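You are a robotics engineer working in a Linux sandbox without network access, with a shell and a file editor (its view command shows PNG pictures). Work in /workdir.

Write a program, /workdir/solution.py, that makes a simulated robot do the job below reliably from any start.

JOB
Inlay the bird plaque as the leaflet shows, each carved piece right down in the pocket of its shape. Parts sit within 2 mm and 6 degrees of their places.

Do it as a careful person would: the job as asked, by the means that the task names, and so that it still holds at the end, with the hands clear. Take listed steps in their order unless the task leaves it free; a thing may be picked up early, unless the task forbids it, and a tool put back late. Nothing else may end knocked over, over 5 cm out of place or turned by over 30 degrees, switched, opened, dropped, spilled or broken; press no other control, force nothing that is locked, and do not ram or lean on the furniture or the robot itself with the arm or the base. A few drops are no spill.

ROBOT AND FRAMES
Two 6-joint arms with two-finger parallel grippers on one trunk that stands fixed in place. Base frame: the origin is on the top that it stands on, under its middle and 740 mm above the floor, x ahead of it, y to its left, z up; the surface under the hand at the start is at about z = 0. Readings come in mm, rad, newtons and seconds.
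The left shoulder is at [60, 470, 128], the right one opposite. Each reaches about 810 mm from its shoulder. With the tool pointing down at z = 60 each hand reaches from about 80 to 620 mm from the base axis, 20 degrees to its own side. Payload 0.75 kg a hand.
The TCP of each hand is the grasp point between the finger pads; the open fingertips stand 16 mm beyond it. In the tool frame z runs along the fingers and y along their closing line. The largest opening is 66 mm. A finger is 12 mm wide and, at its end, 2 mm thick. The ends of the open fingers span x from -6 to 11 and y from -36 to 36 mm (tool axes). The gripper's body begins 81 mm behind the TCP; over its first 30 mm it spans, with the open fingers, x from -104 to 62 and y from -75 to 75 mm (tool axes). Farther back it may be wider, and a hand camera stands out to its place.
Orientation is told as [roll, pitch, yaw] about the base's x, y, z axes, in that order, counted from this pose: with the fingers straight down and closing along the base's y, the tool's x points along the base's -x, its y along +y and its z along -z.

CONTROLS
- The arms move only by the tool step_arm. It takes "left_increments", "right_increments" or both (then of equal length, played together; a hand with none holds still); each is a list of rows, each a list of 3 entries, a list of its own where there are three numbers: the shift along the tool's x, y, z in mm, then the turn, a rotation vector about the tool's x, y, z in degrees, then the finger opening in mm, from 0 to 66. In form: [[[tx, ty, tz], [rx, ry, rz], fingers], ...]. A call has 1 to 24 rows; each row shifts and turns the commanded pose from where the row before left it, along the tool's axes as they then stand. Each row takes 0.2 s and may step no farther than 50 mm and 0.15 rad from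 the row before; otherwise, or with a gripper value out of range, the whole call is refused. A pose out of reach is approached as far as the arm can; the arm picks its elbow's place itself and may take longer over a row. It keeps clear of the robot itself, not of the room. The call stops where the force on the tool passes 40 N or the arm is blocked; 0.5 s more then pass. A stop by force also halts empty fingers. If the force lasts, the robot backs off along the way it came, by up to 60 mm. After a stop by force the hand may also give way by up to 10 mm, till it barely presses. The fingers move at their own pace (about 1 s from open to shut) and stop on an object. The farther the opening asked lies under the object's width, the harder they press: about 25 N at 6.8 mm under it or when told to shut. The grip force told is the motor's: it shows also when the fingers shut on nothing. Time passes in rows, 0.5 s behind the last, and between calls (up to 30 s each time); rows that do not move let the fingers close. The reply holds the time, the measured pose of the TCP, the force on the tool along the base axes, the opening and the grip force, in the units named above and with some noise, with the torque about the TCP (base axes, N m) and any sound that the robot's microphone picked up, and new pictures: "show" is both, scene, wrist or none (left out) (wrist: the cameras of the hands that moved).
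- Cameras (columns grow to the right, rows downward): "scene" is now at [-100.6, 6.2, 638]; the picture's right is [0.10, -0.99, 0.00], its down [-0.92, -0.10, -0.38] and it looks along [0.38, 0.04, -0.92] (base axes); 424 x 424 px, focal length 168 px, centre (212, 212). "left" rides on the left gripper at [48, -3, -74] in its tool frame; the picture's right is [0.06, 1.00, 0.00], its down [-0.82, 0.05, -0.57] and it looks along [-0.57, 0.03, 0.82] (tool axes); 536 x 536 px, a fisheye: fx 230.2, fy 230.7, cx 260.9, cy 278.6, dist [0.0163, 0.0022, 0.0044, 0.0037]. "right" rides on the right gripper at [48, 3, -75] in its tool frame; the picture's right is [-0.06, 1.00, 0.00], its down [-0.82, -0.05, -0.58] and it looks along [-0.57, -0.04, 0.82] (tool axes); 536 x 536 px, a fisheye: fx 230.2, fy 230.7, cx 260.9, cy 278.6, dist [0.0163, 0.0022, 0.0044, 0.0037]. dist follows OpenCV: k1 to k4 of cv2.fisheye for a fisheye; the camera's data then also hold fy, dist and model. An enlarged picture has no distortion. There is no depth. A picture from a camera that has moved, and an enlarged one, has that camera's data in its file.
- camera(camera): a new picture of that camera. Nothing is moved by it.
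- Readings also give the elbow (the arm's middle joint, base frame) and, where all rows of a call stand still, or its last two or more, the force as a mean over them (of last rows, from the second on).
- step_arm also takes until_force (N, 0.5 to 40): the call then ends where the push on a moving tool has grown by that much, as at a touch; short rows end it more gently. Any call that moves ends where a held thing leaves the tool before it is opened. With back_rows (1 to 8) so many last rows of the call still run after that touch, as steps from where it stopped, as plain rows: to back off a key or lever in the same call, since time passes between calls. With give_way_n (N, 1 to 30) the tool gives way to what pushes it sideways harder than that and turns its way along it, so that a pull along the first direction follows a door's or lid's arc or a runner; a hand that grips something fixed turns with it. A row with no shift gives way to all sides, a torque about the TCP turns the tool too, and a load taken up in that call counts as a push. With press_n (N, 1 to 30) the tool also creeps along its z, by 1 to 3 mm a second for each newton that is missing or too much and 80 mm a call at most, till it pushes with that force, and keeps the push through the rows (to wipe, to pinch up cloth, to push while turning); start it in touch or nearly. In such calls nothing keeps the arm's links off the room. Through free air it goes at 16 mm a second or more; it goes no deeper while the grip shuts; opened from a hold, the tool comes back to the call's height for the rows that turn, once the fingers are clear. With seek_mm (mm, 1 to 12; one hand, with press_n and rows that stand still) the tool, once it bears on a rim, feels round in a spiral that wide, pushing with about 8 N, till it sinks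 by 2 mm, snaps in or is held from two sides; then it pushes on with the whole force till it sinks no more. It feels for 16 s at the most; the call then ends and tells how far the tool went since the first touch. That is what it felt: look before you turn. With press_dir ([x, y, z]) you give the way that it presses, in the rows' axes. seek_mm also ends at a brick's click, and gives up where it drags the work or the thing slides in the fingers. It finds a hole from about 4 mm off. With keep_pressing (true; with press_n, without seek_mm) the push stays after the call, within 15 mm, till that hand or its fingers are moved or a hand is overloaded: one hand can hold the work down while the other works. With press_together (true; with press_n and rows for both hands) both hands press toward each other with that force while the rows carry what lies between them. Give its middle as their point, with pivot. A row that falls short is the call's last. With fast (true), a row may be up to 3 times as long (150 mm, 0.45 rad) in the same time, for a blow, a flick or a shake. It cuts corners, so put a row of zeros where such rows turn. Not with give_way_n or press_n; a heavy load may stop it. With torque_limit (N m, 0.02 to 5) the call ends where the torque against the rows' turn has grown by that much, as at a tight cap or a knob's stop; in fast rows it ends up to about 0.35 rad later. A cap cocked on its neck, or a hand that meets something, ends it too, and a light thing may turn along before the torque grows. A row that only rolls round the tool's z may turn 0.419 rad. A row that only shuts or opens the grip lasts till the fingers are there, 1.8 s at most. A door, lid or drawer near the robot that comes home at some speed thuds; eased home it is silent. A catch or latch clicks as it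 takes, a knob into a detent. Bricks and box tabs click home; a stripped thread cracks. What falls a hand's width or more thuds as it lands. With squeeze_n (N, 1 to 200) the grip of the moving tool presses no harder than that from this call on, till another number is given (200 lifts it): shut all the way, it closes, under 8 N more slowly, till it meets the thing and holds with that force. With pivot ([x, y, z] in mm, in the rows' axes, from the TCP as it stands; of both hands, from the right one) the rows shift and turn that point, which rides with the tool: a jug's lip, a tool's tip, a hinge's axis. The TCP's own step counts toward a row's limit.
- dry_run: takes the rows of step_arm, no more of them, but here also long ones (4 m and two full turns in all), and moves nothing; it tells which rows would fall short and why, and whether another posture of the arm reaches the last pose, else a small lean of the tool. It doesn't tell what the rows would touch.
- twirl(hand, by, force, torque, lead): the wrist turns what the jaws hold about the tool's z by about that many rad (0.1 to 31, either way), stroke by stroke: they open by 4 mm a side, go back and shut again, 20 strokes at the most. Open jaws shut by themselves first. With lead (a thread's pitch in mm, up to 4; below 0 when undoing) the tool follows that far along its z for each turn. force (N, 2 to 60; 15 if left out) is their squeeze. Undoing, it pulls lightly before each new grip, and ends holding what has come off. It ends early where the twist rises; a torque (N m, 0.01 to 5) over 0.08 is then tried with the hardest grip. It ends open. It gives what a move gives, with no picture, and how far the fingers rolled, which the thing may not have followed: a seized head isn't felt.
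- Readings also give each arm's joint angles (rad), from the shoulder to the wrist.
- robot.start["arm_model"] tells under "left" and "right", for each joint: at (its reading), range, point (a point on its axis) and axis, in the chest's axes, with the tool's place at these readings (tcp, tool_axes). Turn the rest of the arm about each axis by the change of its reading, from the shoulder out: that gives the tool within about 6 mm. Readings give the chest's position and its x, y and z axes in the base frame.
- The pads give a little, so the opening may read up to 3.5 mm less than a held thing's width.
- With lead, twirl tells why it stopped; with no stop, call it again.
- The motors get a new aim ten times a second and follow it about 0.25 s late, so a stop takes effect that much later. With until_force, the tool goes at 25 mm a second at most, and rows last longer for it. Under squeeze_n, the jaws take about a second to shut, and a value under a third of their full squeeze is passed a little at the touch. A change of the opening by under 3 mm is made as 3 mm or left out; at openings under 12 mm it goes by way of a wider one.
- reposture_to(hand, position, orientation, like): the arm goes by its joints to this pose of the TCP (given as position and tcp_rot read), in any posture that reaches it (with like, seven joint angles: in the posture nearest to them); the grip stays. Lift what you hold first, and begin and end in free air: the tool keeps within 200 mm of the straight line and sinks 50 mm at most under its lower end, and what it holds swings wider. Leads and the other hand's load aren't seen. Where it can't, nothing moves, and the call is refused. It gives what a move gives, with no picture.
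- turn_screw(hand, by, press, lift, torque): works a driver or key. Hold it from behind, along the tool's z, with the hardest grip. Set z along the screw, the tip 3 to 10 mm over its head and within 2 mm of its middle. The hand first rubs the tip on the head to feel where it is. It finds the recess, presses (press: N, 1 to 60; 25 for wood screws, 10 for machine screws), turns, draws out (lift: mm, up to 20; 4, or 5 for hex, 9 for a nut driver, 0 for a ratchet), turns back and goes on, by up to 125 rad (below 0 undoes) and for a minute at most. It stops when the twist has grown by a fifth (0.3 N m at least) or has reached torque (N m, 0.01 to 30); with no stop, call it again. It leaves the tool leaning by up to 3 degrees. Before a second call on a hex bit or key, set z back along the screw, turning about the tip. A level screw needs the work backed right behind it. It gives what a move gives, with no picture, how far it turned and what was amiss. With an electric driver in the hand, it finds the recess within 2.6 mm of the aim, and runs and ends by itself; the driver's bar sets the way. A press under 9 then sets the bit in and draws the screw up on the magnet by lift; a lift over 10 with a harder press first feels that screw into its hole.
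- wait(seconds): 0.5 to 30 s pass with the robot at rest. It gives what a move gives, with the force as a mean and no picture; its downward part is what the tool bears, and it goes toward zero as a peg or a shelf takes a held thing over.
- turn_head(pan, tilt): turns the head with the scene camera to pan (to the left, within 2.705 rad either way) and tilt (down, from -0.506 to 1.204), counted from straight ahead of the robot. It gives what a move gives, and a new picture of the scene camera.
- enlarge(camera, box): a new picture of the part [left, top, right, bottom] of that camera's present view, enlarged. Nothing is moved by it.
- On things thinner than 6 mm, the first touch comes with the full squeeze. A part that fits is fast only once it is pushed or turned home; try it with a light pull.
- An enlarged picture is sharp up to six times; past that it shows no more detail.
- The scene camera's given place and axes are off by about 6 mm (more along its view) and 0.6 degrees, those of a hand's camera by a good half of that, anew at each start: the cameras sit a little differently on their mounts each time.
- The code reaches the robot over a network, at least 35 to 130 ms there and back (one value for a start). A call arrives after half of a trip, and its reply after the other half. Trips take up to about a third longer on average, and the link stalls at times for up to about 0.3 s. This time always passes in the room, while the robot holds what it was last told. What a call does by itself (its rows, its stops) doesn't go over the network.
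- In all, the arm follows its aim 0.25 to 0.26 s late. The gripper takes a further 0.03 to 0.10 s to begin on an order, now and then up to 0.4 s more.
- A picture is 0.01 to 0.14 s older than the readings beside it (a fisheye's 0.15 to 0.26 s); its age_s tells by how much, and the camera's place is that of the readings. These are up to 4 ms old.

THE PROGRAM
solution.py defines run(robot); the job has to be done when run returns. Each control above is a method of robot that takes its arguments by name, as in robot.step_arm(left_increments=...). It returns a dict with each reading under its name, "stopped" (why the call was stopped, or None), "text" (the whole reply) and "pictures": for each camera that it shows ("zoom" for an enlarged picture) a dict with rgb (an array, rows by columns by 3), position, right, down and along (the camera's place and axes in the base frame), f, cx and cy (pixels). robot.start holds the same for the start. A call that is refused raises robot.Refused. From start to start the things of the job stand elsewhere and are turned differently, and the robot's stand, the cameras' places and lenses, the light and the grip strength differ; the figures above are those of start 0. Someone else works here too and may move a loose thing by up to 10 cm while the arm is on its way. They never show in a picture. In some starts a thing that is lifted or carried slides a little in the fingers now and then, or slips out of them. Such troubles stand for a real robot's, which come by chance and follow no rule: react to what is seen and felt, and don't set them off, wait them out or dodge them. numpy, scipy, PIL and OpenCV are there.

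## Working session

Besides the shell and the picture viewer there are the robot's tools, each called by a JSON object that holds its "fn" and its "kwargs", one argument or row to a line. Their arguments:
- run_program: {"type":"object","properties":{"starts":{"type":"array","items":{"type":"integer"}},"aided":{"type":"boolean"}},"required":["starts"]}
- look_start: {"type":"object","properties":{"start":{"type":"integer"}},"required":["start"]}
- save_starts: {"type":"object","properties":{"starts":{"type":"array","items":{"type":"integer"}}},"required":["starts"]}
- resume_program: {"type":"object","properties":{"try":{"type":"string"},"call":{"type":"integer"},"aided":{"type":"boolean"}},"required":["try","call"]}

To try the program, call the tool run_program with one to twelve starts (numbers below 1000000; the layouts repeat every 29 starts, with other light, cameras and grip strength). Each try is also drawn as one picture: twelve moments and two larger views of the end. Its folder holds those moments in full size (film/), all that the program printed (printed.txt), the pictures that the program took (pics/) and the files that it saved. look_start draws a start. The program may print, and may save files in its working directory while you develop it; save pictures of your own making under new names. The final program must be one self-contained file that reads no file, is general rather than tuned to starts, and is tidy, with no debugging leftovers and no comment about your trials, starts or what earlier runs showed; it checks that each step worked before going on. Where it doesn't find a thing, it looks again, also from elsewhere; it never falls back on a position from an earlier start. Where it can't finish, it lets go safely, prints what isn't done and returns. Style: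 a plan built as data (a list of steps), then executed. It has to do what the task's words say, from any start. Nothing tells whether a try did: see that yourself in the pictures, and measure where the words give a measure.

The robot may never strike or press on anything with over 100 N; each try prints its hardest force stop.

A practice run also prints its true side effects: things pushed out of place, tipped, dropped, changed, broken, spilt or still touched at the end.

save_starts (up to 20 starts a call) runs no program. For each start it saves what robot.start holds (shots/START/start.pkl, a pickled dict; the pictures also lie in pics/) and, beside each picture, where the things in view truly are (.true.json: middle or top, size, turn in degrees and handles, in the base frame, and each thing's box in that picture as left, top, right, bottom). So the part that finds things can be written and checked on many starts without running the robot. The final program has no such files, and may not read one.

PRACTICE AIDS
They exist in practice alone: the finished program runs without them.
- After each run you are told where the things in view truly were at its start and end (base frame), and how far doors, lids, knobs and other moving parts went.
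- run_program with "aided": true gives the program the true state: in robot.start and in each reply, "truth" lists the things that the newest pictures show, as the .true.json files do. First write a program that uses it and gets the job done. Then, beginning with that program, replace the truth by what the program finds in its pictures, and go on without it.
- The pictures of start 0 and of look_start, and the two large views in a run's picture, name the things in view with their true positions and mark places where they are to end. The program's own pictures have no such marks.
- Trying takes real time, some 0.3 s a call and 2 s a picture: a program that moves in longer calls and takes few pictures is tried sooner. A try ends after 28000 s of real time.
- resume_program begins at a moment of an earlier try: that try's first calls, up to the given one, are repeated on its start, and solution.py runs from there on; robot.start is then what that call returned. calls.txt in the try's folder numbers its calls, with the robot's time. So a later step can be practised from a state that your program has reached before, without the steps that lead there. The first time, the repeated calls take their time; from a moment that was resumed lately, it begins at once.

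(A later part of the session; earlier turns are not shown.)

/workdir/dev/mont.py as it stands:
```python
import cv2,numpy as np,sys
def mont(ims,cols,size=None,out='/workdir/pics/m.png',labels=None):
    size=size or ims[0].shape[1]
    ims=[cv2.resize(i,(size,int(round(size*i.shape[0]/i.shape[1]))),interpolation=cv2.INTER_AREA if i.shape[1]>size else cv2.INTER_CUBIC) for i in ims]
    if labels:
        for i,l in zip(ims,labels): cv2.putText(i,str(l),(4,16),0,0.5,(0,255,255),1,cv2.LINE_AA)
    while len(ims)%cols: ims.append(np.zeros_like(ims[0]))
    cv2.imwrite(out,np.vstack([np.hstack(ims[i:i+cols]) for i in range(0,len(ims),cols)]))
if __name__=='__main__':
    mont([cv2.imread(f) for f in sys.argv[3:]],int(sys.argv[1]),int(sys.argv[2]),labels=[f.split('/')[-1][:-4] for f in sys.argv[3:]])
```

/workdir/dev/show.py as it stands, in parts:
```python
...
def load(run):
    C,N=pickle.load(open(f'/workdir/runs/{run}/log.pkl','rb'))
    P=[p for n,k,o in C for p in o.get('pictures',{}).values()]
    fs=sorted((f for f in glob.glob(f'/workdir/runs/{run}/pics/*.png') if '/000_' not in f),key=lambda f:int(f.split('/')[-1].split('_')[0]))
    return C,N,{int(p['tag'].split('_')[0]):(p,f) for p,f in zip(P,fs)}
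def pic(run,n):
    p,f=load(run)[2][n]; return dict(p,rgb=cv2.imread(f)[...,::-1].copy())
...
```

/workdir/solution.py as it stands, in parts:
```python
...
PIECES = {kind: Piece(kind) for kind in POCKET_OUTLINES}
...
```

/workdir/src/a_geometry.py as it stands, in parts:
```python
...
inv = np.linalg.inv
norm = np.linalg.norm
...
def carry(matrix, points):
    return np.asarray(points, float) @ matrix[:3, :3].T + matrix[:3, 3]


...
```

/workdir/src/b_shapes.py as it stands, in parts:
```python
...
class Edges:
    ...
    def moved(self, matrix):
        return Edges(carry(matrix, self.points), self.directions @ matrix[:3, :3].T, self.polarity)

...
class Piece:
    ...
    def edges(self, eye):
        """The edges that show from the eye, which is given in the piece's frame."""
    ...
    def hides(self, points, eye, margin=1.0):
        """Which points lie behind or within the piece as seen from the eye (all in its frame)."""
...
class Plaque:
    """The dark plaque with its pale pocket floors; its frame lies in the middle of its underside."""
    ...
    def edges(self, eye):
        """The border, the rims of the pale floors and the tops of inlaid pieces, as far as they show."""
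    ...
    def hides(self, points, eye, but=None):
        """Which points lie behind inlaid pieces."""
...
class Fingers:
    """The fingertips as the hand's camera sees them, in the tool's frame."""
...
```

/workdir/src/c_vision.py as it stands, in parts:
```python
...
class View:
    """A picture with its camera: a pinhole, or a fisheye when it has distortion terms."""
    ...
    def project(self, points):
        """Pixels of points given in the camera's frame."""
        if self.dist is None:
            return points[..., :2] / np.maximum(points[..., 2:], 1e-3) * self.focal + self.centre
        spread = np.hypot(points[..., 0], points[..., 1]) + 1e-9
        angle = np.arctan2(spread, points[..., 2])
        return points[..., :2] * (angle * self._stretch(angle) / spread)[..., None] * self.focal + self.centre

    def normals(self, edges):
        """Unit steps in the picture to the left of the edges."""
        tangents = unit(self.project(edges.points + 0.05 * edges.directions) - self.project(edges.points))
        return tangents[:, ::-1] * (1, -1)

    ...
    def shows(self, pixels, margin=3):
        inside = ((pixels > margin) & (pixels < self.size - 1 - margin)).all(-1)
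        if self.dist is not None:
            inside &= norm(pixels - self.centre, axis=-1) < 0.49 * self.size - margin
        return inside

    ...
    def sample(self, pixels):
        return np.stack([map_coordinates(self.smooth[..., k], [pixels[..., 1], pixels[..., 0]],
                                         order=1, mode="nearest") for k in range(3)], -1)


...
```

```bash
cd /workdir && cat dev/dbg.py dev/lib.py dev/show.py dev/sum.py dev/k6.py dev/gather.py; ls runs; ls runs/*014* | head -40
```

```text
import os, pickle, time
NOTES = []
def show(T):
    return "[%.2f %.2f %.2f | %.1f %.1f %.1f]" % (*T[:3, 3], *turn_of(T) / DEG)
def note(what, view, model, fit, hidden=None, hand=None):
    P = model.edges(inv(fit.pose)[:3, 3]).moved(fit.pose).points
    if hidden: P = P[~hidden(P)]
    NOTES.append(dict(what=what, tag=view.tag, px=view.project(P).astype(np.float32), support=fit.support, count=fit.count, pose=fit.pose, cam=view.pose, spread=fit.spread,
                      filled=dict(getattr(model, "filled", {})),
                      hand=hand and dict(side=hand.side, camera=hand.camera, width=hand.width, held=hand.held and (hand.held.kind, hand.held.frame))))
    print("  fit", what, view.tag, "%.2f" % fit.support, fit.count)
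class Recorder:
    def __init__(self, robot):
        self._r = robot; self.start = robot.start; self.Refused = robot.Refused; self.calls = []
        for k, p in self.start["pictures"].items(): p["tag"] = "000_" + k
    def __getattr__(self, name):
        def call(**kw):
            o = getattr(self._r, name)(**kw)
            for k, p in o.get("pictures", {}).items(): p["tag"] = "%03d_%s" % (len(self.calls) + 1, k)
            self.calls.append((name, kw, {k: ({n: {a: b for a, b in p.items() if a != "rgb"} for n, p in v.items()} if k == "pictures" else v) for k, v in o.items()}))
            return o
        return call
_view_init = View.__init__
def _init(self, picture):
    _view_init(self, picture); self.tag = picture.get("tag")
View.__init__ = _init
_run = run
def run(robot):
    import builtins, traceback
    log = open("log.txt", "w"); real = builtins.print; rec = Recorder(robot)
    def say(*a, **k):
        real("#%d" % len(rec.calls), *a, file=log, flush=True)
        if str(a[0]).startswith(("STOP", "Looking", "Not done", "Done")): real("#%d" % len(rec.calls), *a)
    globals()["print"] = say
    try:
        _run(rec)
    except Exception:
        traceback.print_exc(file=log); raise
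    finally:
        pickle.dump((rec.calls, NOTES), open("log.pkl", "wb")); log.close()
import glob,pickle,sys,time
for f in sorted(glob.glob('/workdir/src/[a-y]_*.py')): exec(compile(open(f).read(),f,'exec'))
sys.path.insert(0,'/workdir/dev')
from mont import mont
np.set_printoptions(precision=2,suppress=True,linewidth=220)
def draw(view,model,T,im=None,col=(255,255,0),hidden=None,gain=1.3,up=1):
    if im is None: im=cv2.resize(np.clip(view.rgb[...,::-1]*gain,0,255).astype(np.uint8),None,fx=up,fy=up,interpolation=cv2.INTER_CUBIC)
    P=model.edges(inv(T)[:3,3]).moved(T).points
    if hidden: P=P[~hidden(P)]
    for u,v in (view.project(P)+.5)*up-.5:
        if abs(u)<5000 and abs(v)<5000: cv2.circle(im,(int(u*16),int(v*16)),10,col,-1,cv2.LINE_AA,4)
    return im
"""show.py cols size RUN n n ... RUN n ... : pictures with the recorded fits drawn (np = plain)"""
import sys,pickle,glob,cv2,numpy as np,functools
sys.path.insert(0,'/workdir/dev')
from mont import mont
@functools.cache
def load(run):
    C,N=pickle.load(open(f'/workdir/runs/{run}/log.pkl','rb'))
    P=[p for n,k,o in C for p in o.get('pictures',{}).values()]
    fs=sorted((f for f in glob.glob(f'/workdir/runs/{run}/pics/*.png') if '/000_' not in f),key=lambda f:int(f.split('/')[-1].split('_')[0]))
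    return C,N,{int(p['tag'].split('_')[0]):(p,f) for p,f in zip(P,fs)}
def pic(run,n):
    p,f=load(run)[2][n]; return dict(p,rgb=cv2.imread(f)[...,::-1].copy())
def picture(run,n,up=2,plain=False):
    im=pic(run,n)['rgb'][...,::-1]; g=min(2.2,150/max(30,np.percentile(im,70)))
    im=cv2.resize(np.clip(im*g,0,255).astype(np.uint8),None,fx=up,fy=up,interpolation=cv2.INTER_CUBIC); lab=f'{run[4:]} {n}'
    for k,N in enumerate([N for N in load(run)[1] if N['tag'] and int(N['tag'].split('_')[0])==n]):
        lab+=' %s %.2f'%(N['what'],N['support'])
        if not plain:
          for u,v in (N['px']+.5)*up-.5:
            if abs(u)<5000 and abs(v)<5000: cv2.circle(im,(int(u*16),int(v*16)),18,[(255,255,0),(255,0,255),(0,255,0)][k%3],-1,cv2.LINE_AA,4)
    return im,lab
if __name__=='__main__':
    cols,size=int(sys.argv[1]),int(sys.argv[2]); ims=[];labs=[]
    for a in sys.argv[3:]:
        if 'start' in a: run=a; continue
        im,l=picture(run,int(a.rstrip('p')),plain=a.endswith('p')); ims.append(im); labs.append(l)
    mont(ims,cols,size,labels=labs)
"""per insertion: tries (steps), result"""
import sys,re
for run in sys.argv[1:]:
    print('##',run); line=''
    for l in open(f'/workdir/runs/{run}/log.txt'):
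        n,_,t=l.strip().partition(' '); t=t.strip()
        if t.startswith('====='): 
            if line: print(line)
            line=n+' '+t[6:]+':'
        elif t.startswith('grip'): w=t.split(); line+=f' <{w[1][0]}{w[3]} w{w[5]}>'
        elif t.startswith('lower'):
            w=t.split()
            if w[1]=='0': line+=' T'
            line=re.sub(r' T[^ ]*$',' T%s@%.1f'%(w[1],float(w[4])),line)
        elif t.startswith('RESULT'): line+=' R'+t[t.index('['):t.index(' t ')]
        elif t.startswith('Looking'): line+=' !'+n+' '+t[19:29]
        elif t.startswith('relay'): line+=' relay'
    print(line)
"""replays the plaque sightings of a run with the true fill state"""
from lib import *
import lib,re
from show import load,pic
lib.print=lambda *a,**k:None
last={}
def note(what,view,model,fit,hidden,hand): last.update(fit=fit,view=view,hidden=hidden)
lib.note=note
class H:
    covers=Hand.covers
    def __init__(s,run,n):
        h=n['hand']; s.camera=h['camera']; s.width=h['width']; s.held=h['held'] and Held(*h['held'],None,None); s.v=View(pic(run,int(n['tag'].split('_')[0]))); s.v.pose=n['cam']
    def look(s): return s.v
ims=[];labs=[]; ONLY=[int(a) for a in sys.argv[1:] if a.isdigit()]
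for run in [a for a in sys.argv[1:] if not a.isdigit()]:
    C,N,P=load(run); notes={int(n['tag'].split('_')[0]):n for n in N if n['what']=='plaque'}; filled={}; out=[]; rough=False; cnt={}
    for l in open(f'/workdir/runs/{run}/log.txt'):
        k=int(l.split()[0][1:])
        if '=====' in l: pocket=l.split('=====')[1].strip()
        if ' survey ' in l:
            m=re.search(r'survey \(array\(\[ *(-?\d+)\., +(-?\d+)\.\]\), (-?\d+)',l); frame=flat_pose(int(m[1]),int(m[2]),0,int(m[3])*DEG) if m else None
        if ' grip ' in l and 'width' in l: rough=True; filled.pop(pocket,None)
        if 'RESULT' in l: filled[pocket]=seat(pocket)
        if 'fit plaque' in l and rough:
            rough=False; cnt[pocket]=cnt.get(pocket,0)+1
            if cnt[pocket]>3 or (ONLY and k not in ONLY): continue
            pl=Plaque(); pl.filled={**filled,**({} if run<"015" else notes[k]["filled"])}; h=H(run,notes[k]); t0=time.time()
            try: sight_plaque(h,pl,frame,True)
            except Trouble: pass
            f=last['fit']; off=inv(frame@seat(pocket))@h.v.pose@f.pose@seat(pocket); out.append('%s%d:%d'%(pocket.split()[-1][:2],k,100*f.support))
            if (ONLY or f.support<.72) and len(ims)<12: ims.append(draw(h.v,pl,f.pose,hidden=last['hidden'],up=2,gain=1.1)[:850]); labs.append('%s %d %.2f'%(run[4:],k,f.support))
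    print(run,' '.join(out))
if ims: mont(ims,*((2,980) if ONLY else (4,490)),labels=labs)
"""collects close views per kind, with the seat's pose in the camera frame for seated ones"""
from lib import *
from show import load,pic
class Bare(Plaque):
    def edges(self,eye):
        e=super().edges(eye); return e[e.polarity!=0]
def covers(h): return lambda P: Fingers(h['width']).hides(carry(h['camera'],P),h['camera'][:3,3])
out=[]
for run in sys.argv[2:]:
    C,N,P=load(run); res={}; done={}
    for l in open(f'/workdir/runs/{run}/log.txt'):
        if ' RESULT ' in l: res[int(l.split()[0][1:])]=l.split('RESULT ')[1].split(' [')[0]
    for i,n in enumerate(N):
        k=int(n['tag'].split('_')[0])
        if not n['what'].startswith('refit') or n['support']<.65: continue
        d=dict(run=run,k=k,kind=n['what'][6:],pose=n['pose'],hand=n['hand'],seat=None,held=n['hand']['held'] is not None)
        if k in res:
            pn=N[i-1]; pl=Bare(); pl.filled={**done,**pn['filled']}; pocket=res[k]; done[pocket]=seat(pocket); place=pl.place_of(pocket); pl.filled[pocket]=place
            v=View(pic(run,int(pn['tag'].split('_')[0]))); f=fit_edges(v,pl,pn['pose'],(3,1.5,1,1),(10,.08),covers(pn['hand']))
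            del pl.filled[pocket]
            d.update(seat=f.pose@place,pocket=pocket,psupport=f.support,pcount=f.count,pspread=f.spread,filled=pl.filled,plaque=f.pose,pk=int(pn['tag'].split('_')[0]))
        out.append(d)
pickle.dump(out,open(sys.argv[1],'wb'))
for kind in PIECES:
    D=[d for d in out if d['kind']==kind]; S=[d for d in D if d['seat'] is not None]
    print(kind,len(D),'held',sum(d['held'] for d in D),'seated',len(S),'psupport',np.percentile([d['psupport'] for d in S],[0,20,50]),'zspread',np.percentile([d['pspread'][2] for d in S],[50,100]))
002_start1
004_start0
005_start0
006_start0
007_start23
008_start0
009_start1
010_start13
010_start19
010_start2
010_start22
010_start5
010_start8
011_start10
011_start13
011_start16
011_start19
011_start2
011_start22
011_start5
011_start8
012_start2
012_start5
013_start19
013_start2
013_start5
014_start19
014_start2
014_start5
014_start9
runs/014_start19:
calls.txt
film
film.png
log.pkl
log.txt
pics
printed.txt
solution.py

runs/014_start2:
calls.txt
film
film.png
log.pkl
log.txt
pics
printed.txt
solution.py

runs/014_start5:
calls.txt
film
film.png
log.pkl
log.txt
pics
printed.txt
solution.py

runs/014_start9:
calls.txt
film
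film.png
log.pkl
log.txt
pics
printed.txt
solution.py
```

```bash
cd /workdir && python3 dev/sum.py 014_start2 014_start5 014_start9 014_start19 | cut -c1-330; python3 dev/k6.py 014_start19 014_start2 949 1191 1364 1802
```

```text
## 014_start2
#0 :
#9 body: <l0 w44> T6@0.3 R[-0.38 -0.41 0.51 | 0.2 0.2 -0.0] 0.94
#43 wing: <l10 w51> T21@0.5 R[0.13 -0.66 0.36 | -0.9 -0.1 -0.3] 0.93
#101 tail: <l10 w18> T8@1.6 R[0.16 -0.31 2.13 | 0.3 0.1 -0.1] 0.85 <r10 w18> T23@3.3 T18@-0.3 R[-0.01 -1.20 2.74 | -0.8 -0.7 0.7] 0.71 <r10 w18> T15@0.4 R[0.69 -1.96 2.25 | -0.6 0.4 0.3] 0.76 <r10 w18> T18@0.2 R[0.48 -2.92 2.92 | -1.2 -0.1 0.3] 0.72 <r10 w18> relay <r0 w18> T9@1.2 R[-0.37 -1.46 3.44 | -1.7 -0.3 0.0] 0.75 <r10 w1
#561 branch: <l0 w15> T19@6.5 T13@3.0 T6@3.5 T15@5.0 T13@3.1 T14@2.7 T23@3.9 T17@5.2 !#777 branch doe <l10 w15> T13@1.9 R[-0.72 0.16 2.88 | -0.9 0.7 0.4] 0.92 <l10 w15> T21@5.0 T11@1.9 R[-1.09 0.04 2.93 | 0.7 1.1 0.0] 0.92 <l10 w15> T10@1.5 R[-0.89 -0.51 2.90 | -1.8 1.0 0.4] 0.93 <l10 w15> T10@1.4 R[-0.98 -0.36 2.82 | -2.4 1.4 0
#1128 left long leaf: <r20 w20> T7@0.4 R[-1.06 0.11 1.35 | -0.4 0.0 -0.1] 0.89
#1169 upper long leaf: <r10 w20> T5@1.5 R[-1.68 -0.58 2.82 | -0.3 1.0 0.2] 0.91 <r20 w20> T10@0.7 R[-1.44 -0.76 1.87 | -0.2 0.3 0.7] 0.89
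#1258 lower long leaf: <r0 w20> T9@1.9 R[1.03 -0.67 3.39 | -0.5 0.7 0.9] 0.82 <r0 w20> T13@1.5 R[0.28 -0.26 2.58 | 0.6 -1.4 0.8] 0.9 <r0 w20> T16@1.5 R[0.53 -0.55 2.59 | 0.3 -1.5 0.9] 0.94 <r0 w20> T15@1.1 R[-0.05 -0.55 2.14 | 0.6 -1.0 0.3] 0.92 <r0 w20> T11@0.8 R[0.89 -0.65 3.29 | -0.5 2.9 0.6] 0.85 <r0 w20> T17@1.6 R[0.61 -0.5
#1650 upper short leaf: <r30 w24> T7@1.1 R[-1.64 -0.28 1.54 | -0.6 0.0 0.3] 0.85
#1686 right short leaf: <r0 w24> T22@1.1 R[-1.86 -1.77 1.60 | 0.2 -0.1 0.1] 0.91 <r0 w24> T7@1.9 R[0.60 0.19 2.36 | 0.4 -0.3 0.5] 0.87 <r0 w24> T10@1.6 R[0.64 0.10 2.46 | 0.3 -0.4 -0.3] 0.86 <r0 w24> T14@1.4 R[1.21 -0.14 2.38 | 0.6 -0.4 -0.7] 0.85 <r0 w24> T8@2.0 R[0.73 0.24 2.26 | 0.4 -0.2 0.1] 0.89 <r0 w24> !#1945 plaque is  <
#2043 lower short leaf: <r0 w24> T10@0.8 R[-0.31 -0.56 1.20 | -0.2 0.4 0.3] 0.9
#2082 upper berry: <l20 w18> T7@7.0 T6@1.8 R[1.70 0.53 1.72 | -0.1 0.2 0.0] 0.93
#2134 lower berry: <l30 w18> !#2150 plaque is  <l20 w18> !#2192 plaque is  <l20 w18> !#2232 plaque is  <l20 w18> !#2267 plaque is  <l10 w18> !#2300 plaque is  <l10 w18> !#2332 plaque is  <l10 w18> T5@6.9 !#2380 plaque is  <l0 w18> !#2414 plaque is 
## 014_start5
#0 :
#9 body: <l10 w44> T6@0.4 R[0.21 -0.56 0.28 | 0.1 0.5 -0.2] 0.99
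#44 wing: <l10 w51> T9@0.2 R[-1.05 -0.44 0.49 | -0.8 0.3 -0.6] 0.96
#90 tail: <l0 w18> T9@1.1 R[0.08 -1.94 2.75 | -1.6 0.0 -0.4] 0.73 <r10 w18> T23@1.8 R[1.38 -2.71 3.11 | -1.9 -0.3 -0.3] 0.74 <r10 w18> T16@1.4 R[1.03 -2.06 2.47 | -1.2 0.3 0.2] 0.74 <r10 w18> T10@1.0 R[-0.18 -1.51 2.97 | -1.6 -0.2 -0.1] 0.73 <r10 w18> T9@1.1 R[-0.11 -1.64 3.06 | -1.6 -0.3 -0.1] 0.71 <r10 w18> T10@1.1 R[-0.34 -1.
#467 branch: <l0 w15> !#471 branch is  <l0 w15> T11@2.3 R[-0.78 0.25 3.42 | -0.5 1.8 0.4] 0.91 <l0 w15> T10@2.1 R[-0.51 0.38 3.40 | -0.4 1.5 0.4] 0.89 <l0 w15> T15@4.2 T16@2.2 R[-1.06 -0.02 3.79 | -2.9 1.1 0.1] 0.94 <l0 w15> T12@2.0 R[-0.69 -0.40 3.41 | -2.6 1.6 0.8] 0.9 <l0 w15> T12@1.5 R[-0.89 0.23 3.49 | -1.0 1.9 0.3] 0.91 <l
#916 left long leaf: <r20 w20> T16@0.5 R[-0.90 -0.49 1.98 | -0.3 0.7 0.4] 0.85
#967 upper long leaf: <r10 w20> !#987 plaque is  <r10 w20> !#1033 plaque is  <r10 w20> T2@7.9 !#1080 plaque is  <r10 w20> !#1124 plaque is  <r10 w20> !#1167 plaque is  <r10 w20> relay <r0 w20> !#1230 plaque is  <r0 w20> !#1269 plaque is 
#1291 lower long leaf: <r0 w20> !#1316 plaque is  <r0 w20> !#1358 plaque is  <r0 w20> T19@0.5 R[0.88 0.66 2.74 | 0.3 -2.1 0.8] 0.89 <r0 w20> T16@0.6 R[0.35 0.08 2.63 | -0.4 -2.2 0.3] 0.98 <r0 w20> !#1507 plaque is  <r0 w20> T23@0.7 R[0.92 -0.07 3.11 | -1.5 0.1 0.6] 0.84 <r0 w20> T20@0.4 R[0.59 -0.27 2.70 | -0.7 -1.0 0.0] 0.92 <r
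#1690 upper short leaf: <r30 w24> T10@0.5 R[-1.38 -0.55 1.63 | 0.4 0.0 -0.2] 0.84
#1736 right short leaf: <r0 w24> <r0 w24> !#1761 plaque is  <r0 w24> <r0 w24> !#1808 plaque is  <r0 w24> !#1851 plaque is  <r0 w24> <r0 w24> !#1895 plaque is  <r0 w24> !#1937 plaque is 
#1959 lower short leaf: <r10 w24> T5@1.7 R[-1.52 -0.07 2.47 | -0.2 0.4 -0.2] 0.92 <l0 w24> T16@0.6 R[1.26 0.04 2.42 | -1.3 0.1 0.3] 0.82 <l0 w24> T23@0.9 R[0.94 0.37 2.53 | -1.6 0.1 0.2] 0.8 <l0 w24> T22@0.9 R[0.82 0.33 2.38 | -1.4 0.0 0.2] 0.8 <l0 w24> T15@0.9 R[1.70 -0.13 2.31 | -1.3 0.2 -0.1] 0.82 <l0 w24> T9@0.9 R[1.42 -0.17
#2344 upper berry: <l20 w18> T12@0.7 R[1.41 0.38 1.68 | 0.3 -0.0 0.0] 0.87
#2387 lower berry: <l10 w18> !#2411 plaque is  <l0 w18> !#2447 plaque is  <l0 w18> !#2482 plaque is  <l0 w18> !#2518 plaque is  <l0 w18> !#2552 plaque is  <l0 w18> !#2586 plaque is  <l0 w18> !#2621 plaque is  <l0 w18> !#2655 plaque is 
## 014_start9
#0 :
#9 body: <l0 w44> T11@-1.5 R[0.48 -0.01 0.30 | 0.2 0.1 -0.1] 1.0
#49 wing: <l10 w51> T17@-0.0 R[-0.55 -0.81 0.60 | -0.9 0.4 -0.6] 0.95
#100 tail: <l0 w18> T9@1.3 R[0.65 -0.59 2.53 | -0.5 -1.0 0.2] 0.69 <l0 w18> T14@0.0 R[0.99 -0.75 2.69 | -0.8 -1.3 0.1] 0.73 <l0 w18> T9@1.4 R[0.29 -1.17 2.92 | -1.7 0.2 0.1] 0.76 <l0 w18> T7@1.1 R[0.23 -1.26 2.93 | -1.8 0.4 0.1] 0.76 <l0 w18> T10@1.4 R[0.87 -0.75 2.58 | -0.6 -1.1 0.2] 0.68 <l0 w18> T9@1.2 R[0.23 -2.00 2.95 | -1.
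#434 branch: <l0 w15> T12@2.8 T16@-0.6 R[-0.17 0.65 3.59 | 1.3 0.8 0.1] 0.85 <l0 w15> T8@2.4 R[-0.91 0.14 3.85 | -0.3 1.8 0.2] 0.92 <l0 w15> T17@5.3 T13@2.6 T10@2.8 T11@5.8 T7@6.8 T14@6.2 T16@2.1 R[-1.51 -0.24 4.27 | -0.0 1.3 -0.1] 0.88 <l0 w15> T8@2.5 T14@2.4 R[-0.76 0.16 4.08 | -1.2 2.4 0.2] 0.93 <l0 w15> T13@4.8 T17@0.3 R[-2.
#997 left long leaf: <r0 w20> relay <l0 w20> !#1045 plaque is  <l0 w20> T12@1.2 R[1.22 -0.11 1.96 | 0.8 -0.9 0.1] 0.98
#1112 upper long leaf: <r0 w20> relay <l0 w20> relay <l0 w20> relay <l0 w20> relay <l0 w20> relay <l0 w20> relay <l0 w20> relay <l0 w20> relay
#1345 lower long leaf: <l0 w20> relay <r0 w20> T21@4.2 T12@5.3 T18@1.5 R[-0.10 0.66 1.63 | 0.1 -1.8 0.4] 0.86
#1480 upper short leaf: <r0 w24> relay <l0 w24> T8@0.7 R[0.02 -0.58 -7.71 | -0.1 0.4 9.8] 0.42 !#1552 short leaf <r0 w24> relay <l0 w24> T13@7.0 !#1628 hand was s <l0 w24> !#1669 plaque is  <l0 w24> !#1705 plaque is  <l10 w28> !#1744 short leaf <l0 w24> T11@9.1 !#1788 hand was s
#1810 right short leaf: <r10 w24> T3@0.3 R[0.35 -0.68 0.97 | -0.1 0.4 0.6] 0.89
#1843 lower short leaf: <l0 w24> T5@0.3 R[0.11 1.91 2.08 | -1.8 0.2 0.8] 0.9 <l0 w24> T18@2.5 T8@2.3 R[0.66 0.68 1.70 | -0.1 -1.0 0.1] 0.88
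#1949 upper berry: <l10 w18> T6@1.0 R[0.80 0.13 1.72 | 0.2 -0.8 -0.0] 0.91
#1988 lower berry: <l10 w18> !#2008 plaque is  <l10 w18> !#2047 plaque is  <l10 w18> !#2071 berry is n <l30 w18> !#2098 plaque is  <l30 w18> !#2140 plaque is  !#2162 berry is o !#2165 berry is o !#2168 berry is o
## 014_start19
#0 :
#9 body: <l0 w44> T13@0.4 R[-0.27 -0.13 0.64 | 0.1 0.1 -0.0] 1.0
#55 wing: <l0 w25> T9@0.2 R[-0.21 0.44 0.74 | -1.1 -0.2 -0.6] 0.93
#94 tail: <l0 w18> T12@5.1 T6@6.5 T16@2.2 R[0.01 -0.43 1.26 | -1.3 1.4 -0.3] 0.9
#179 branch: <l0 w15> T9@3.0 T12@2.8 T10@2.8 T19@5.4 T21@9.2 T9@2.9 T7@2.9 T23@2.6 !#381 branch doe <l10 w15> T8@2.4 R[-1.25 -0.49 3.72 | -1.6 1.0 0.6] 0.87 <l10 w15> T11@2.3 R[-1.31 -0.54 3.45 | -0.9 0.4 0.5] 0.84 <l10 w15> T9@2.3 R[-0.95 -0.31 3.39 | -1.2 0.1 0.4] 0.89 <l10 w15> T10@2.1 R[-1.43 -0.42 3.57 | -0.9 0.7 0.4] 0.84 
#866 left long leaf: <r20 w21> T6@0.5 R[-0.74 0.64 1.55 | 0.1 0.1 -0.1] 0.8
#903 upper long leaf: <r0 w20> relay <l0 w20> T9@0.9 R[0.89 0.41 2.75 | 0.4 -1.1 0.6] 0.91 <l0 w20> !#993 plaque is  <l0 w20> <l0 w20> !#1032 plaque is  <l0 w20> !#1073 plaque is  <l0 w20> !#1113 plaque is  <l0 w20> !#1155 plaque is 
#1174 lower long leaf: <l0 w20> T13@-0.8 R[0.93 0.64 2.38 | 0.6 -1.3 1.2] 0.9 <l10 w20> T23@0.7 R[-0.48 -0.51 2.48 | -0.0 0.9 0.3] 0.93 <l10 w20> T13@1.0 R[-0.55 -0.55 2.27 | -0.2 1.1 0.4] 0.92 <l10 w20> T8@0.9 R[-0.52 -0.43 2.37 | -0.1 1.0 0.2] 0.92 <l10 w20> T17@0.8 R[-0.58 -0.53 2.45 | -0.2 1.0 0.3] 0.94 <l10 w20> T8@0.9 R[-0
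#1589 upper short leaf: <r20 w28> T7@2.9 T9@2.8 T11@2.6 T19@2.5 R[0.95 0.53 2.23 | 0.5 -1.3 -1.1] 0.94 <l0 w24> T10@0.5 R[0.65 -0.07 1.13 | -0.4 -0.4 -0.4] 0.82
#1739 right short leaf: <r30 w24> T5@0.0 R[-1.68 -0.47 1.28 | -0.2 0.2 -0.5] 0.85
#1778 lower short leaf: <r0 w24> T11@1.1 R[0.52 -0.23 1.69 | 0.3 -1.4 -0.7] 0.92
#1823 upper berry: <l0 w18> T16@6.4 T19@6.6 T18@0.3 R[-1.03 -0.63 2.29 | 0.4 0.1 0.0] 0.82 <l0 w18> T9@6.4 T16@6.3 T11@0.4 R[-1.20 -0.10 2.21 | 0.1 0.1 -0.0] 0.89 <l0 w18> T9@0.8 R[-1.19 -0.49 2.65 | 0.0 0.6 0.0] 0.85 <l0 w18> T6@7.4 T13@0.5 R[-1.28 -0.15 2.32 | -0.0 0.7 0.0] 0.91 <l0 w18> T10@-0.2 R[-1.24 -0.31 2.63 | -0.1 0.7 
#2315 lower berry: <l10 w18> T9@1.6 R[-0.92 -0.32 2.04 | 0.1 0.1 0.0] 0.92 <l10 w18> T14@0.3 R[-1.05 -0.63 2.01 | -0.2 0.2 -0.0] 0.92 <l10 w18> !#2402 berry is n <l0 w18> T9@11.0 !#2441 hand was s <l0 w18> T11@9.5 !#2499 hand was s <l0 w18> T9@9.7 !#2553 hand was s <l0 w18> T9@10.1 !#2607 hand was s <l0 w18> T7@12.5 !#2661 hand 
014_start19 le949:50 le1191:58
014_start2 le1364:70 le1802:71
```

View /workdir/pics/m.png

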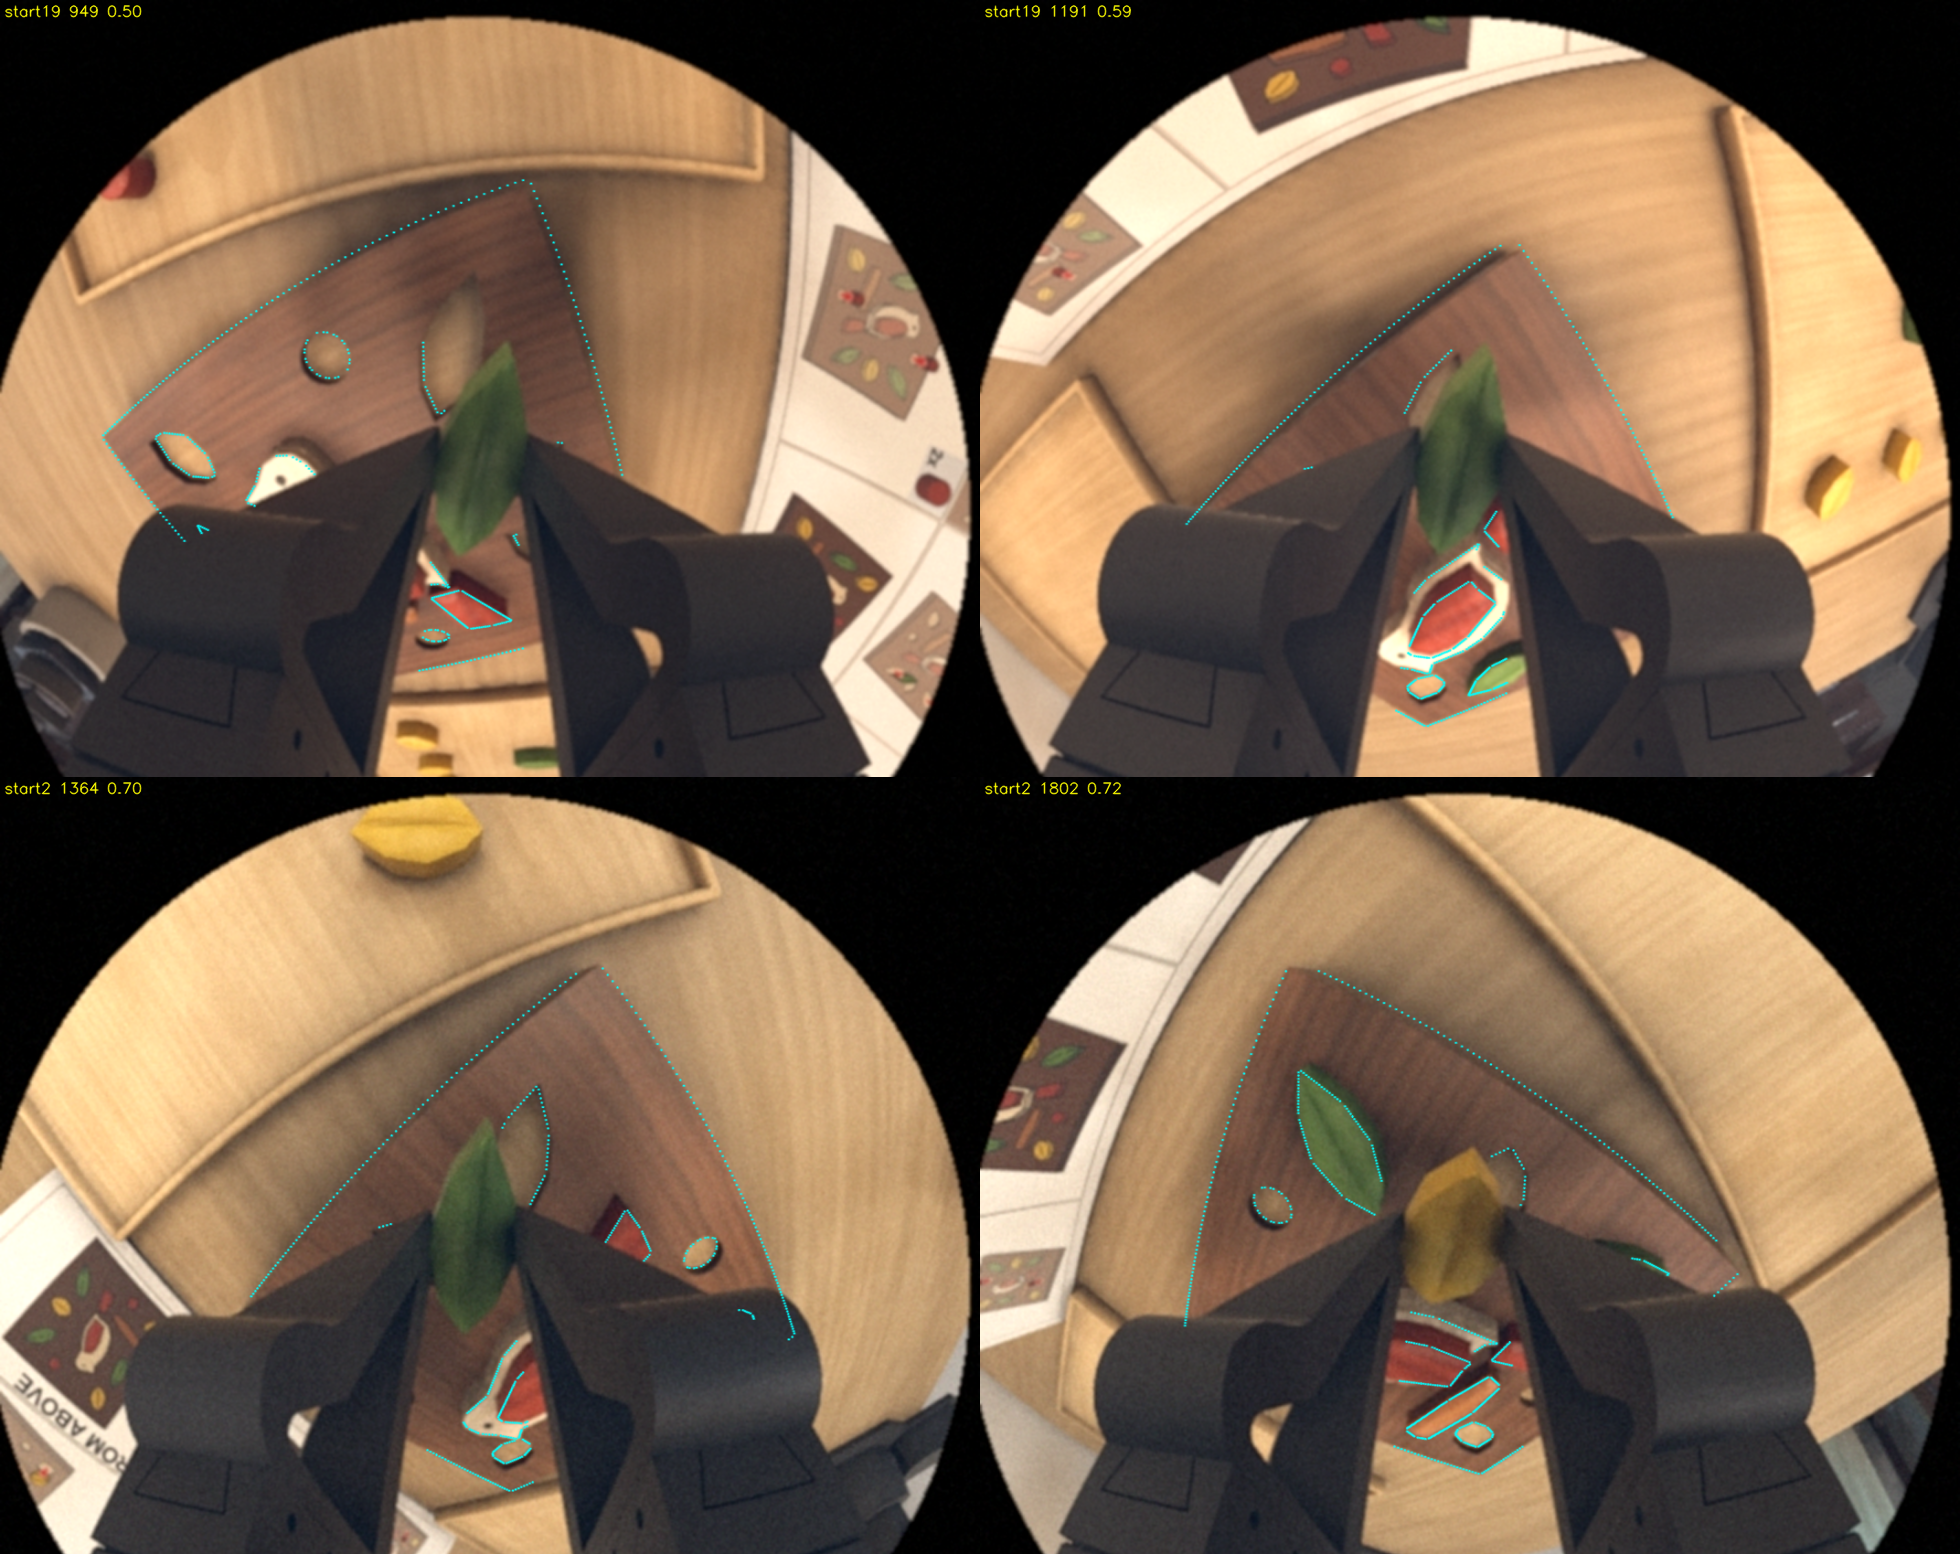

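```bash
cd /workdir && cat > dev/q1.py <<'EOF'
"""colour profiles across plaque edges in well-fitted views"""
from lib import *
from show import load,pic
def covers(h):
    def f(P):
        c=Fingers(h['width']).hides(carry(h['camera'],P),h['camera'][:3,3])
        if h['held']:
            into=inv(h['held'][1])@h['camera']; c|=PIECES[h['held'][0]].hides(carry(into,P),into[:3,3],1.5)
        return c
    return f
rows={k:[] for k in('top','foot','near','far')}
offs=np.arange(-6,6.1,1)
for run in sys.argv[1:]:
    C,N,P=load(run); N=[n for n in N if n['what']=='plaque' and n['support']>.6]
    for n in N[::6]:
        v=View(pic(run,int(n['tag'].split('_')[0]))); pl=Plaque(); pl.filled=n['filled']
        e=pl.edges(inv(n['pose'])[:3,3]); e=e[e.polarity!=0]
        cls=np.where(e.polarity<0,np.where(e.points[:,2]>1,0,1),np.where(e.points[:,2]>23,2,3))
        e=e.moved(n['pose']); px=v.project(e.points); ok=~covers(n['hand'])(e.points)&v.shows(px,8)&(px[:,1]<330)
        e,px,cls=e[ok],px[ok],cls[ok]
        nr=v.normals(e)*e.polarity[:,None]
        c=np.log(5+v.sample(px[:,None]+offs[:,None]*nr[:,None]))
        for i,k in enumerate(rows): rows[k].append(c[cls==i])
for k,c in rows.items():
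    c=np.concatenate(c); d=c[:,8]-c[:,4]
    f=np.stack([d[:,0]-d[:,1],d[:,2]-d[:,1],d[:,1]],1)
    print(k,len(c),'r-g,b-g,g pct 10/50/90',np.percentile(f,[10,50,90],axis=0).T.ravel())
    print('   g  ',np.median(c[...,1]-c[:,:1,1],0)); print('   r-g',np.median((c[...,0]-c[...,1])-(c[:,:1,0]-c[:,:1,1]),0)); print('   b-g',np.median((c[...,2]-c[...,1])-(c[:,:1,2]-c[:,:1,1]),0))
    d=c[:,-1]-c[:,-5]; print('   noise pale',np.std([d[:,0]-d[:,1],d[:,2]-d[:,1],d[:,1]],axis=1)); d=c[:,4]-c[:,0]; print('   noise dark',np.std([d[:,0]-d[:,1],d[:,2]-d[:,1],d[:,1]],axis=1))
EOF
python3 dev/q1.py 014_start2 014_start5 014_start9 014_start19
```

```text
top 21472 r-g,b-g,g pct 10/50/90 [-0.13 -0.1  -0.05 -0.08 -0.04  0.   -0.01  0.26  0.45]
   g   [0.   0.   0.   0.01 0.02 0.06 0.17 0.25 0.29 0.3  0.31 0.32 0.32]
   r-g [ 0.    0.    0.   -0.   -0.01 -0.03 -0.06 -0.09 -0.1  -0.11 -0.11 -0.11 -0.11]
   b-g [ 0.   -0.   -0.   -0.01 -0.02 -0.04 -0.04 -0.05 -0.06 -0.07 -0.07 -0.07 -0.07]
   noise pale [0.02 0.03 0.13]
   noise dark [0.03 0.03 0.06]
foot 1989 r-g,b-g,g pct 10/50/90 [-0.09 -0.05  0.01 -0.06 -0.02  0.01  0.06  0.16  0.29]
   g   [0.   0.01 0.01 0.02 0.03 0.05 0.11 0.17 0.2  0.21 0.23 0.25 0.26]
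   r-g [ 0.   -0.01 -0.02 -0.03 -0.04 -0.05 -0.07 -0.08 -0.09 -0.09 -0.09 -0.09 -0.09]
   b-g [ 0.   -0.   -0.01 -0.01 -0.02 -0.03 -0.03 -0.04 -0.04 -0.05 -0.05 -0.05 -0.06]
   noise pale [0.01 0.02 0.09]
   noise dark [0.04 0.03 0.1 ]
near 12779 r-g,b-g,g pct 10/50/90 [-0.13 -0.08 -0.02 -0.1  -0.06  0.03 -0.13  0.27  0.48]
   g   [ 0.   -0.   -0.   -0.    0.    0.04  0.14  0.23  0.28  0.29  0.3   0.32  0.33]
   r-g [ 0.    0.   -0.   -0.   -0.01 -0.02 -0.05 -0.08 -0.09 -0.09 -0.09 -0.09 -0.09]
   b-g [ 0.    0.   -0.   -0.01 -0.02 -0.04 -0.06 -0.07 -0.09 -0.1  -0.1  -0.1  -0.1 ]
   noise pale [0.04 0.06 0.17]
   noise dark [0.03 0.04 0.11]
far 15461 r-g,b-g,g pct 10/50/90 [-0.11 -0.06  0.04 -0.28 -0.13 -0.01  0.03  0.71  1.09]
   g   [ 0.   -0.06 -0.17 -0.28 -0.33 -0.22  0.01  0.2   0.28  0.32  0.34  0.37  0.4 ]
   r-g [ 0.   -0.01 -0.01 -0.02 -0.03 -0.05 -0.08 -0.09 -0.09 -0.08 -0.08 -0.08 -0.08]
   b-g [ 0.    0.02  0.04  0.06  0.04 -0.01 -0.04 -0.06 -0.09 -0.11 -0.12 -0.12 -0.13]
   noise pale [0.03 0.05 0.14]
   noise dark [0.06 0.08 0.29]
```

```bash
cd /workdir && awk '{n=substr($1,2)+0} n>=1112 && n<=1200' runs/014_start9/log.txt | grep -v "nudge\|fit \|cand" | cut -c1-200 | head -40; echo; grep -h "held" runs/014_start*/log.txt | python3 -c "
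import sys,re,numpy as np
for l in sys.stdin:
    v=[float(x) for x in re.findall(r'-?\d+\.\d+',l[l.index('['):l.index(']')])]
    if np.linalg.norm(v[:3])>3.2 or np.linalg.norm(v[3:])>9: print(l.strip())
" | head -40; awk '{n=substr($1,2)+0} n>=2050 && n<=2075' runs/014_start9/log.txt | grep -v "nudge\|cand" | cut -c1-200;  awk '{n=substr($1,2)+0} n>=2380 && n<=2404' runs/014_start19/log.txt | grep -v "nudge\|cand" | cut -c1-200
```

```text
#1112 RESULT left long leaf [1.22 -0.11 1.96 | 0.8 -0.9 0.1] 0.98 t 982.5
#1112 ===== upper long leaf
#1112  grip right 7.1 0 width 20 at [ 391. -187.    6.]
#1116   seen long leaf [11.26 -0.49 1.85 | -0.9 -1.0 0.6]
#1121   over grip [-1.41 -1.25 2.36 | 0.3 0.3 -0.3]
#1126   at grip [-0.45 1.06 -0.08 | -0.2 -0.2 -0.1]
#1129   held long leaf 0.87 moved [-1.05 0.26 -0.22 | 1.2 -0.4 0.3] width 19.0 20.1
#1129  relay [140.  20.   0.]
#1139   set down [-2.57 0.39 -3.39 | -0.0 -0.7 -0.1]
#1144  grip left 7.0 0 width 20 at [140.  20.   0.]
#1148   seen long leaf [-5.80 7.97 4.92 | 2.5 1.8 5.0]
#1151   over grip [-1.80 -1.91 0.10 | -0.3 0.6 -0.0]
#1154   at grip [0.36 0.54 -0.38 | 0.2 0.3 0.0]
#1157   held long leaf 0.82 moved [-0.01 -0.01 -0.35 | 0.3 1.4 0.4] width 19.0 20.1
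#1157  relay [140.  40.   0.]
#1168   set down [-1.16 1.61 -1.67 | -0.3 -0.4 -0.1]
#1173  grip left 6.9 0 width 20 at [140.  40.   0.]
#1175   seen long leaf [-1.79 3.62 4.89 | -0.6 1.1 -0.5]
#1178   over grip [-0.03 -3.29 0.07 | -3.8 0.5 0.4]
#1183   at grip [0.03 0.97 -0.05 | -0.2 0.1 -0.0]
#1186   held long leaf 0.72 moved [-0.39 -0.49 1.86 | -2.0 0.4 0.7] width 19.0 20.1
#1186  relay [140.  40.   0.]
#1196   set down [-1.17 0.45 -3.61 | 0.0 -0.4 0.1]

#414   held branch 0.88 moved [2.53 -0.72 -2.10 | -1.8 -3.4 0.5] width 13.5 14.6
#726   held branch 0.73 moved [3.14 -0.78 -0.53 | -1.5 -1.6 -0.0] width 13.5 14.6
#761   held branch 0.84 moved [-3.28 0.33 0.87 | 0.2 5.1 -0.4] width 13.5 14.6
#350   held tail 0.77 moved [1.13 -3.71 3.83 | -4.7 -0.0 -1.7] width 16.2 17.8
#524   held tail 0.83 moved [-0.56 2.29 1.81 | 12.1 3.9 -0.2] width 17.0 17.8
#1013   held branch 0.88 moved [4.97 -0.44 -1.68 | 0.7 -1.2 0.3] width 13.4 14.6
#147   held tail 0.7 moved [0.89 -3.09 0.90 | -3.2 -0.6 0.1] width 17.0 17.8
#490   held branch 0.86 moved [3.56 -0.39 -2.35 | 0.5 -2.2 0.2] width 13.6 14.6
#536   held branch 0.8 moved [2.49 0.03 -2.26 | 0.9 0.1 0.6] width 13.6 14.6
#2057   set down [-1.72 -0.11 4.69 | 0.1 0.0 0.1]
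#2066 plaque support 0.74
#2066 survey (array([340.,  64.]), -92) [array([343., 305.]), array([ 347., -263.])] [('berry', array([181., 278.,   0.]), 0.77), ('long leaf', array([ 392., -338.,    6.]), 0.54), ('short leaf', arra
#2066  grip left -0.4 10 width 18 at [181. 278.   0.]
#2068   fit search berry 2068_zoom 0.78 31
#2068   seen berry [8.86 -2.84 5.21 | -0.2 -0.0 0.0]
#2071   fit refit berry 2071_zoom 0.12 5
#2071 Looking again: the berry is not where it was.
#2380   lower 4 [-0.62 -0.69 4.99 | -0.0 0.1 -0.1] astray 0.94 0
#2381   lower 5 [0.02 -0.59 6.61 | -0.0 -0.0 -0.1] astray 0.60 0
#2383   fit plaque 2383_left 0.56 182
#2383   lower 6 [0.24 -0.53 6.07 | 0.0 -0.1 -0.1] astray 0.60 1
#2384   lower 7 [-0.03 -0.57 5.77 | 0.1 -0.1 -0.1] astray 0.58 2
#2385   lower 8 [-0.11 -0.52 5.66 | 0.1 -0.1 -0.1] astray 0.54 3
#2387   fit plaque 2387_left 0.51 162
#2387   lower 9 [-0.31 -0.36 3.13 | 0.0 0.1 -0.0] astray 0.48 4
#2388   lower 10 [-0.14 -0.37 3.13 | -0.1 0.0 0.1] astray 0.41 1
#2389   lower 11 [-0.14 -0.37 3.13 | -0.1 0.0 0.1] astray 0.41 2
#2391   fit plaque 2391_left 0.52 162
#2391   lower 12 [-0.30 -0.43 0.98 | -0.0 0.2 -0.0] astray 0.52 3
#2392   lower 13 [-0.22 -0.42 0.68 | 0.0 0.0 -0.1] astray 0.49 1
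#2393   lower 14 [0.23 -0.65 0.30 | 0.0 -0.2 -0.1] astray 0.70 2
#2399   fit plaque 2399_left 0.62 220
#2400   fit refit berry 2400_zoom 0.92 44
#2400 RESULT lower berry [-1.05 -0.63 2.01 | -0.2 0.2 -0.0] 0.92 t 2249.1
#2400  grip left -0.2 10 width 18 at [347.   5.  20.]
#2402   fit search berry 2402_zoom 0.41 14
#2402 Looking again: the berry is not where it was.
```

```bash
cd /workdir && python3 dev/show.py 4 480 014_start9 2068 2071 014_start19 2400 2402 014_start9 1552 014_start5 471 1736 1740 2>&1 | tail -3; grep -n "search" runs/014_start*/log.txt | awk '{print $NF, $(NF-1), $0}' | sort -k2,2n | head -12; cat dev/p1.py
```

```text
14 0.41 runs/014_start19/log.txt:3452:#2402   fit search berry 2402_zoom 0.41 14
110 0.55 runs/014_start5/log.txt:652:#471   fit search branch 471_zoom 0.55 110
88 0.67 runs/014_start2/log.txt:573:#410   fit search tail 410_zoom 0.67 88
43 0.68 runs/014_start2/log.txt:3266:#2354   fit search berry 2354_zoom 0.68 43
90 0.69 runs/014_start5/log.txt:350:#248   fit search tail 248_zoom 0.69 90
47 0.71 runs/014_start2/log.txt:2990:#2137   fit search berry 2137_zoom 0.71 47
38 0.73 runs/014_start2/log.txt:3333:#2402   fit search berry 2402_zoom 0.73 38
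40 0.74 runs/014_start5/log.txt:3579:#2573   fit search berry 2573_zoom 0.74 40
40 0.74 runs/014_start5/log.txt:3671:#2642   fit search berry 2642_zoom 0.74 40
97 0.74 runs/014_start5/log.txt:278:#196   fit search tail 196_zoom 0.74 97
100 0.76 runs/014_start5/log.txt:190:#135   fit search tail 135_zoom 0.76 100
131 0.76 runs/014_start2/log.txt:1188:#801   fit search branch 801_zoom 0.76 131
from v2 import *
for k in PIECES: print(k,[(round(p[0],1),round(p[1]/DEG),p[2].round(1),round(p[3],1)) for p in pinches(PIECES[k].outline)[:3]])
YAW={'long leaf':90,'short leaf':90,'branch':8}
for s in map(int,sys.argv[1:]):
    TR=truths(s); T=Table.__new__(Table); T.plaque=Plaque(); T.trays=[flat_pose(*c[:2],0,(y+90)*DEG) for n,c,y in TR if 'tray' in n]
    T.frame=[flat_pose(*c[:2],0,y*DEG) for n,c,y in TR if 'plaque' in n][0]
    T.loose=[Loose(n,flat_pose(*c[:2],6.3 if c[2]>12 else 0,(y+YAW.get(n,0))*DEG)) for n,c,y in TR if n in PIECES]
    out=[]; t0=time.time()
    for pk in POCKETS:
        k=kind_of(pk); goal=T.frame@seat(pk); c=[p for p in T.loose if p.kind==k]
        if not c: out.append('missing'); continue
        p=min(c,key=lambda p:choose_grip(T,p,goal)[0]); txt=''
        for i in range(3):
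            cost,side,grip,fr=choose_grip(T,p,goal)
            if side is None: txt+='NONE'; break
            T.loose.remove(p); txt+='%s%d:%.0f'%(side[0],round((np.pi-tilt_of(grip.tool))/DEG),cost)
            if best_stop(T,side,k,goal,grip,RELEASE_GAP)[0]<8: break
            f=choose_relay(T,side,k,grip,goal)
            if f is None: txt+='NORELAY'; break
            p=Loose(k,f); T.loose.append(p); txt+='>' 
        T.plaque.filled[pk]=seat(pk); out.append(txt)
    print(s,' '.join(out),'%.0fs'%(time.time()-t0))
```

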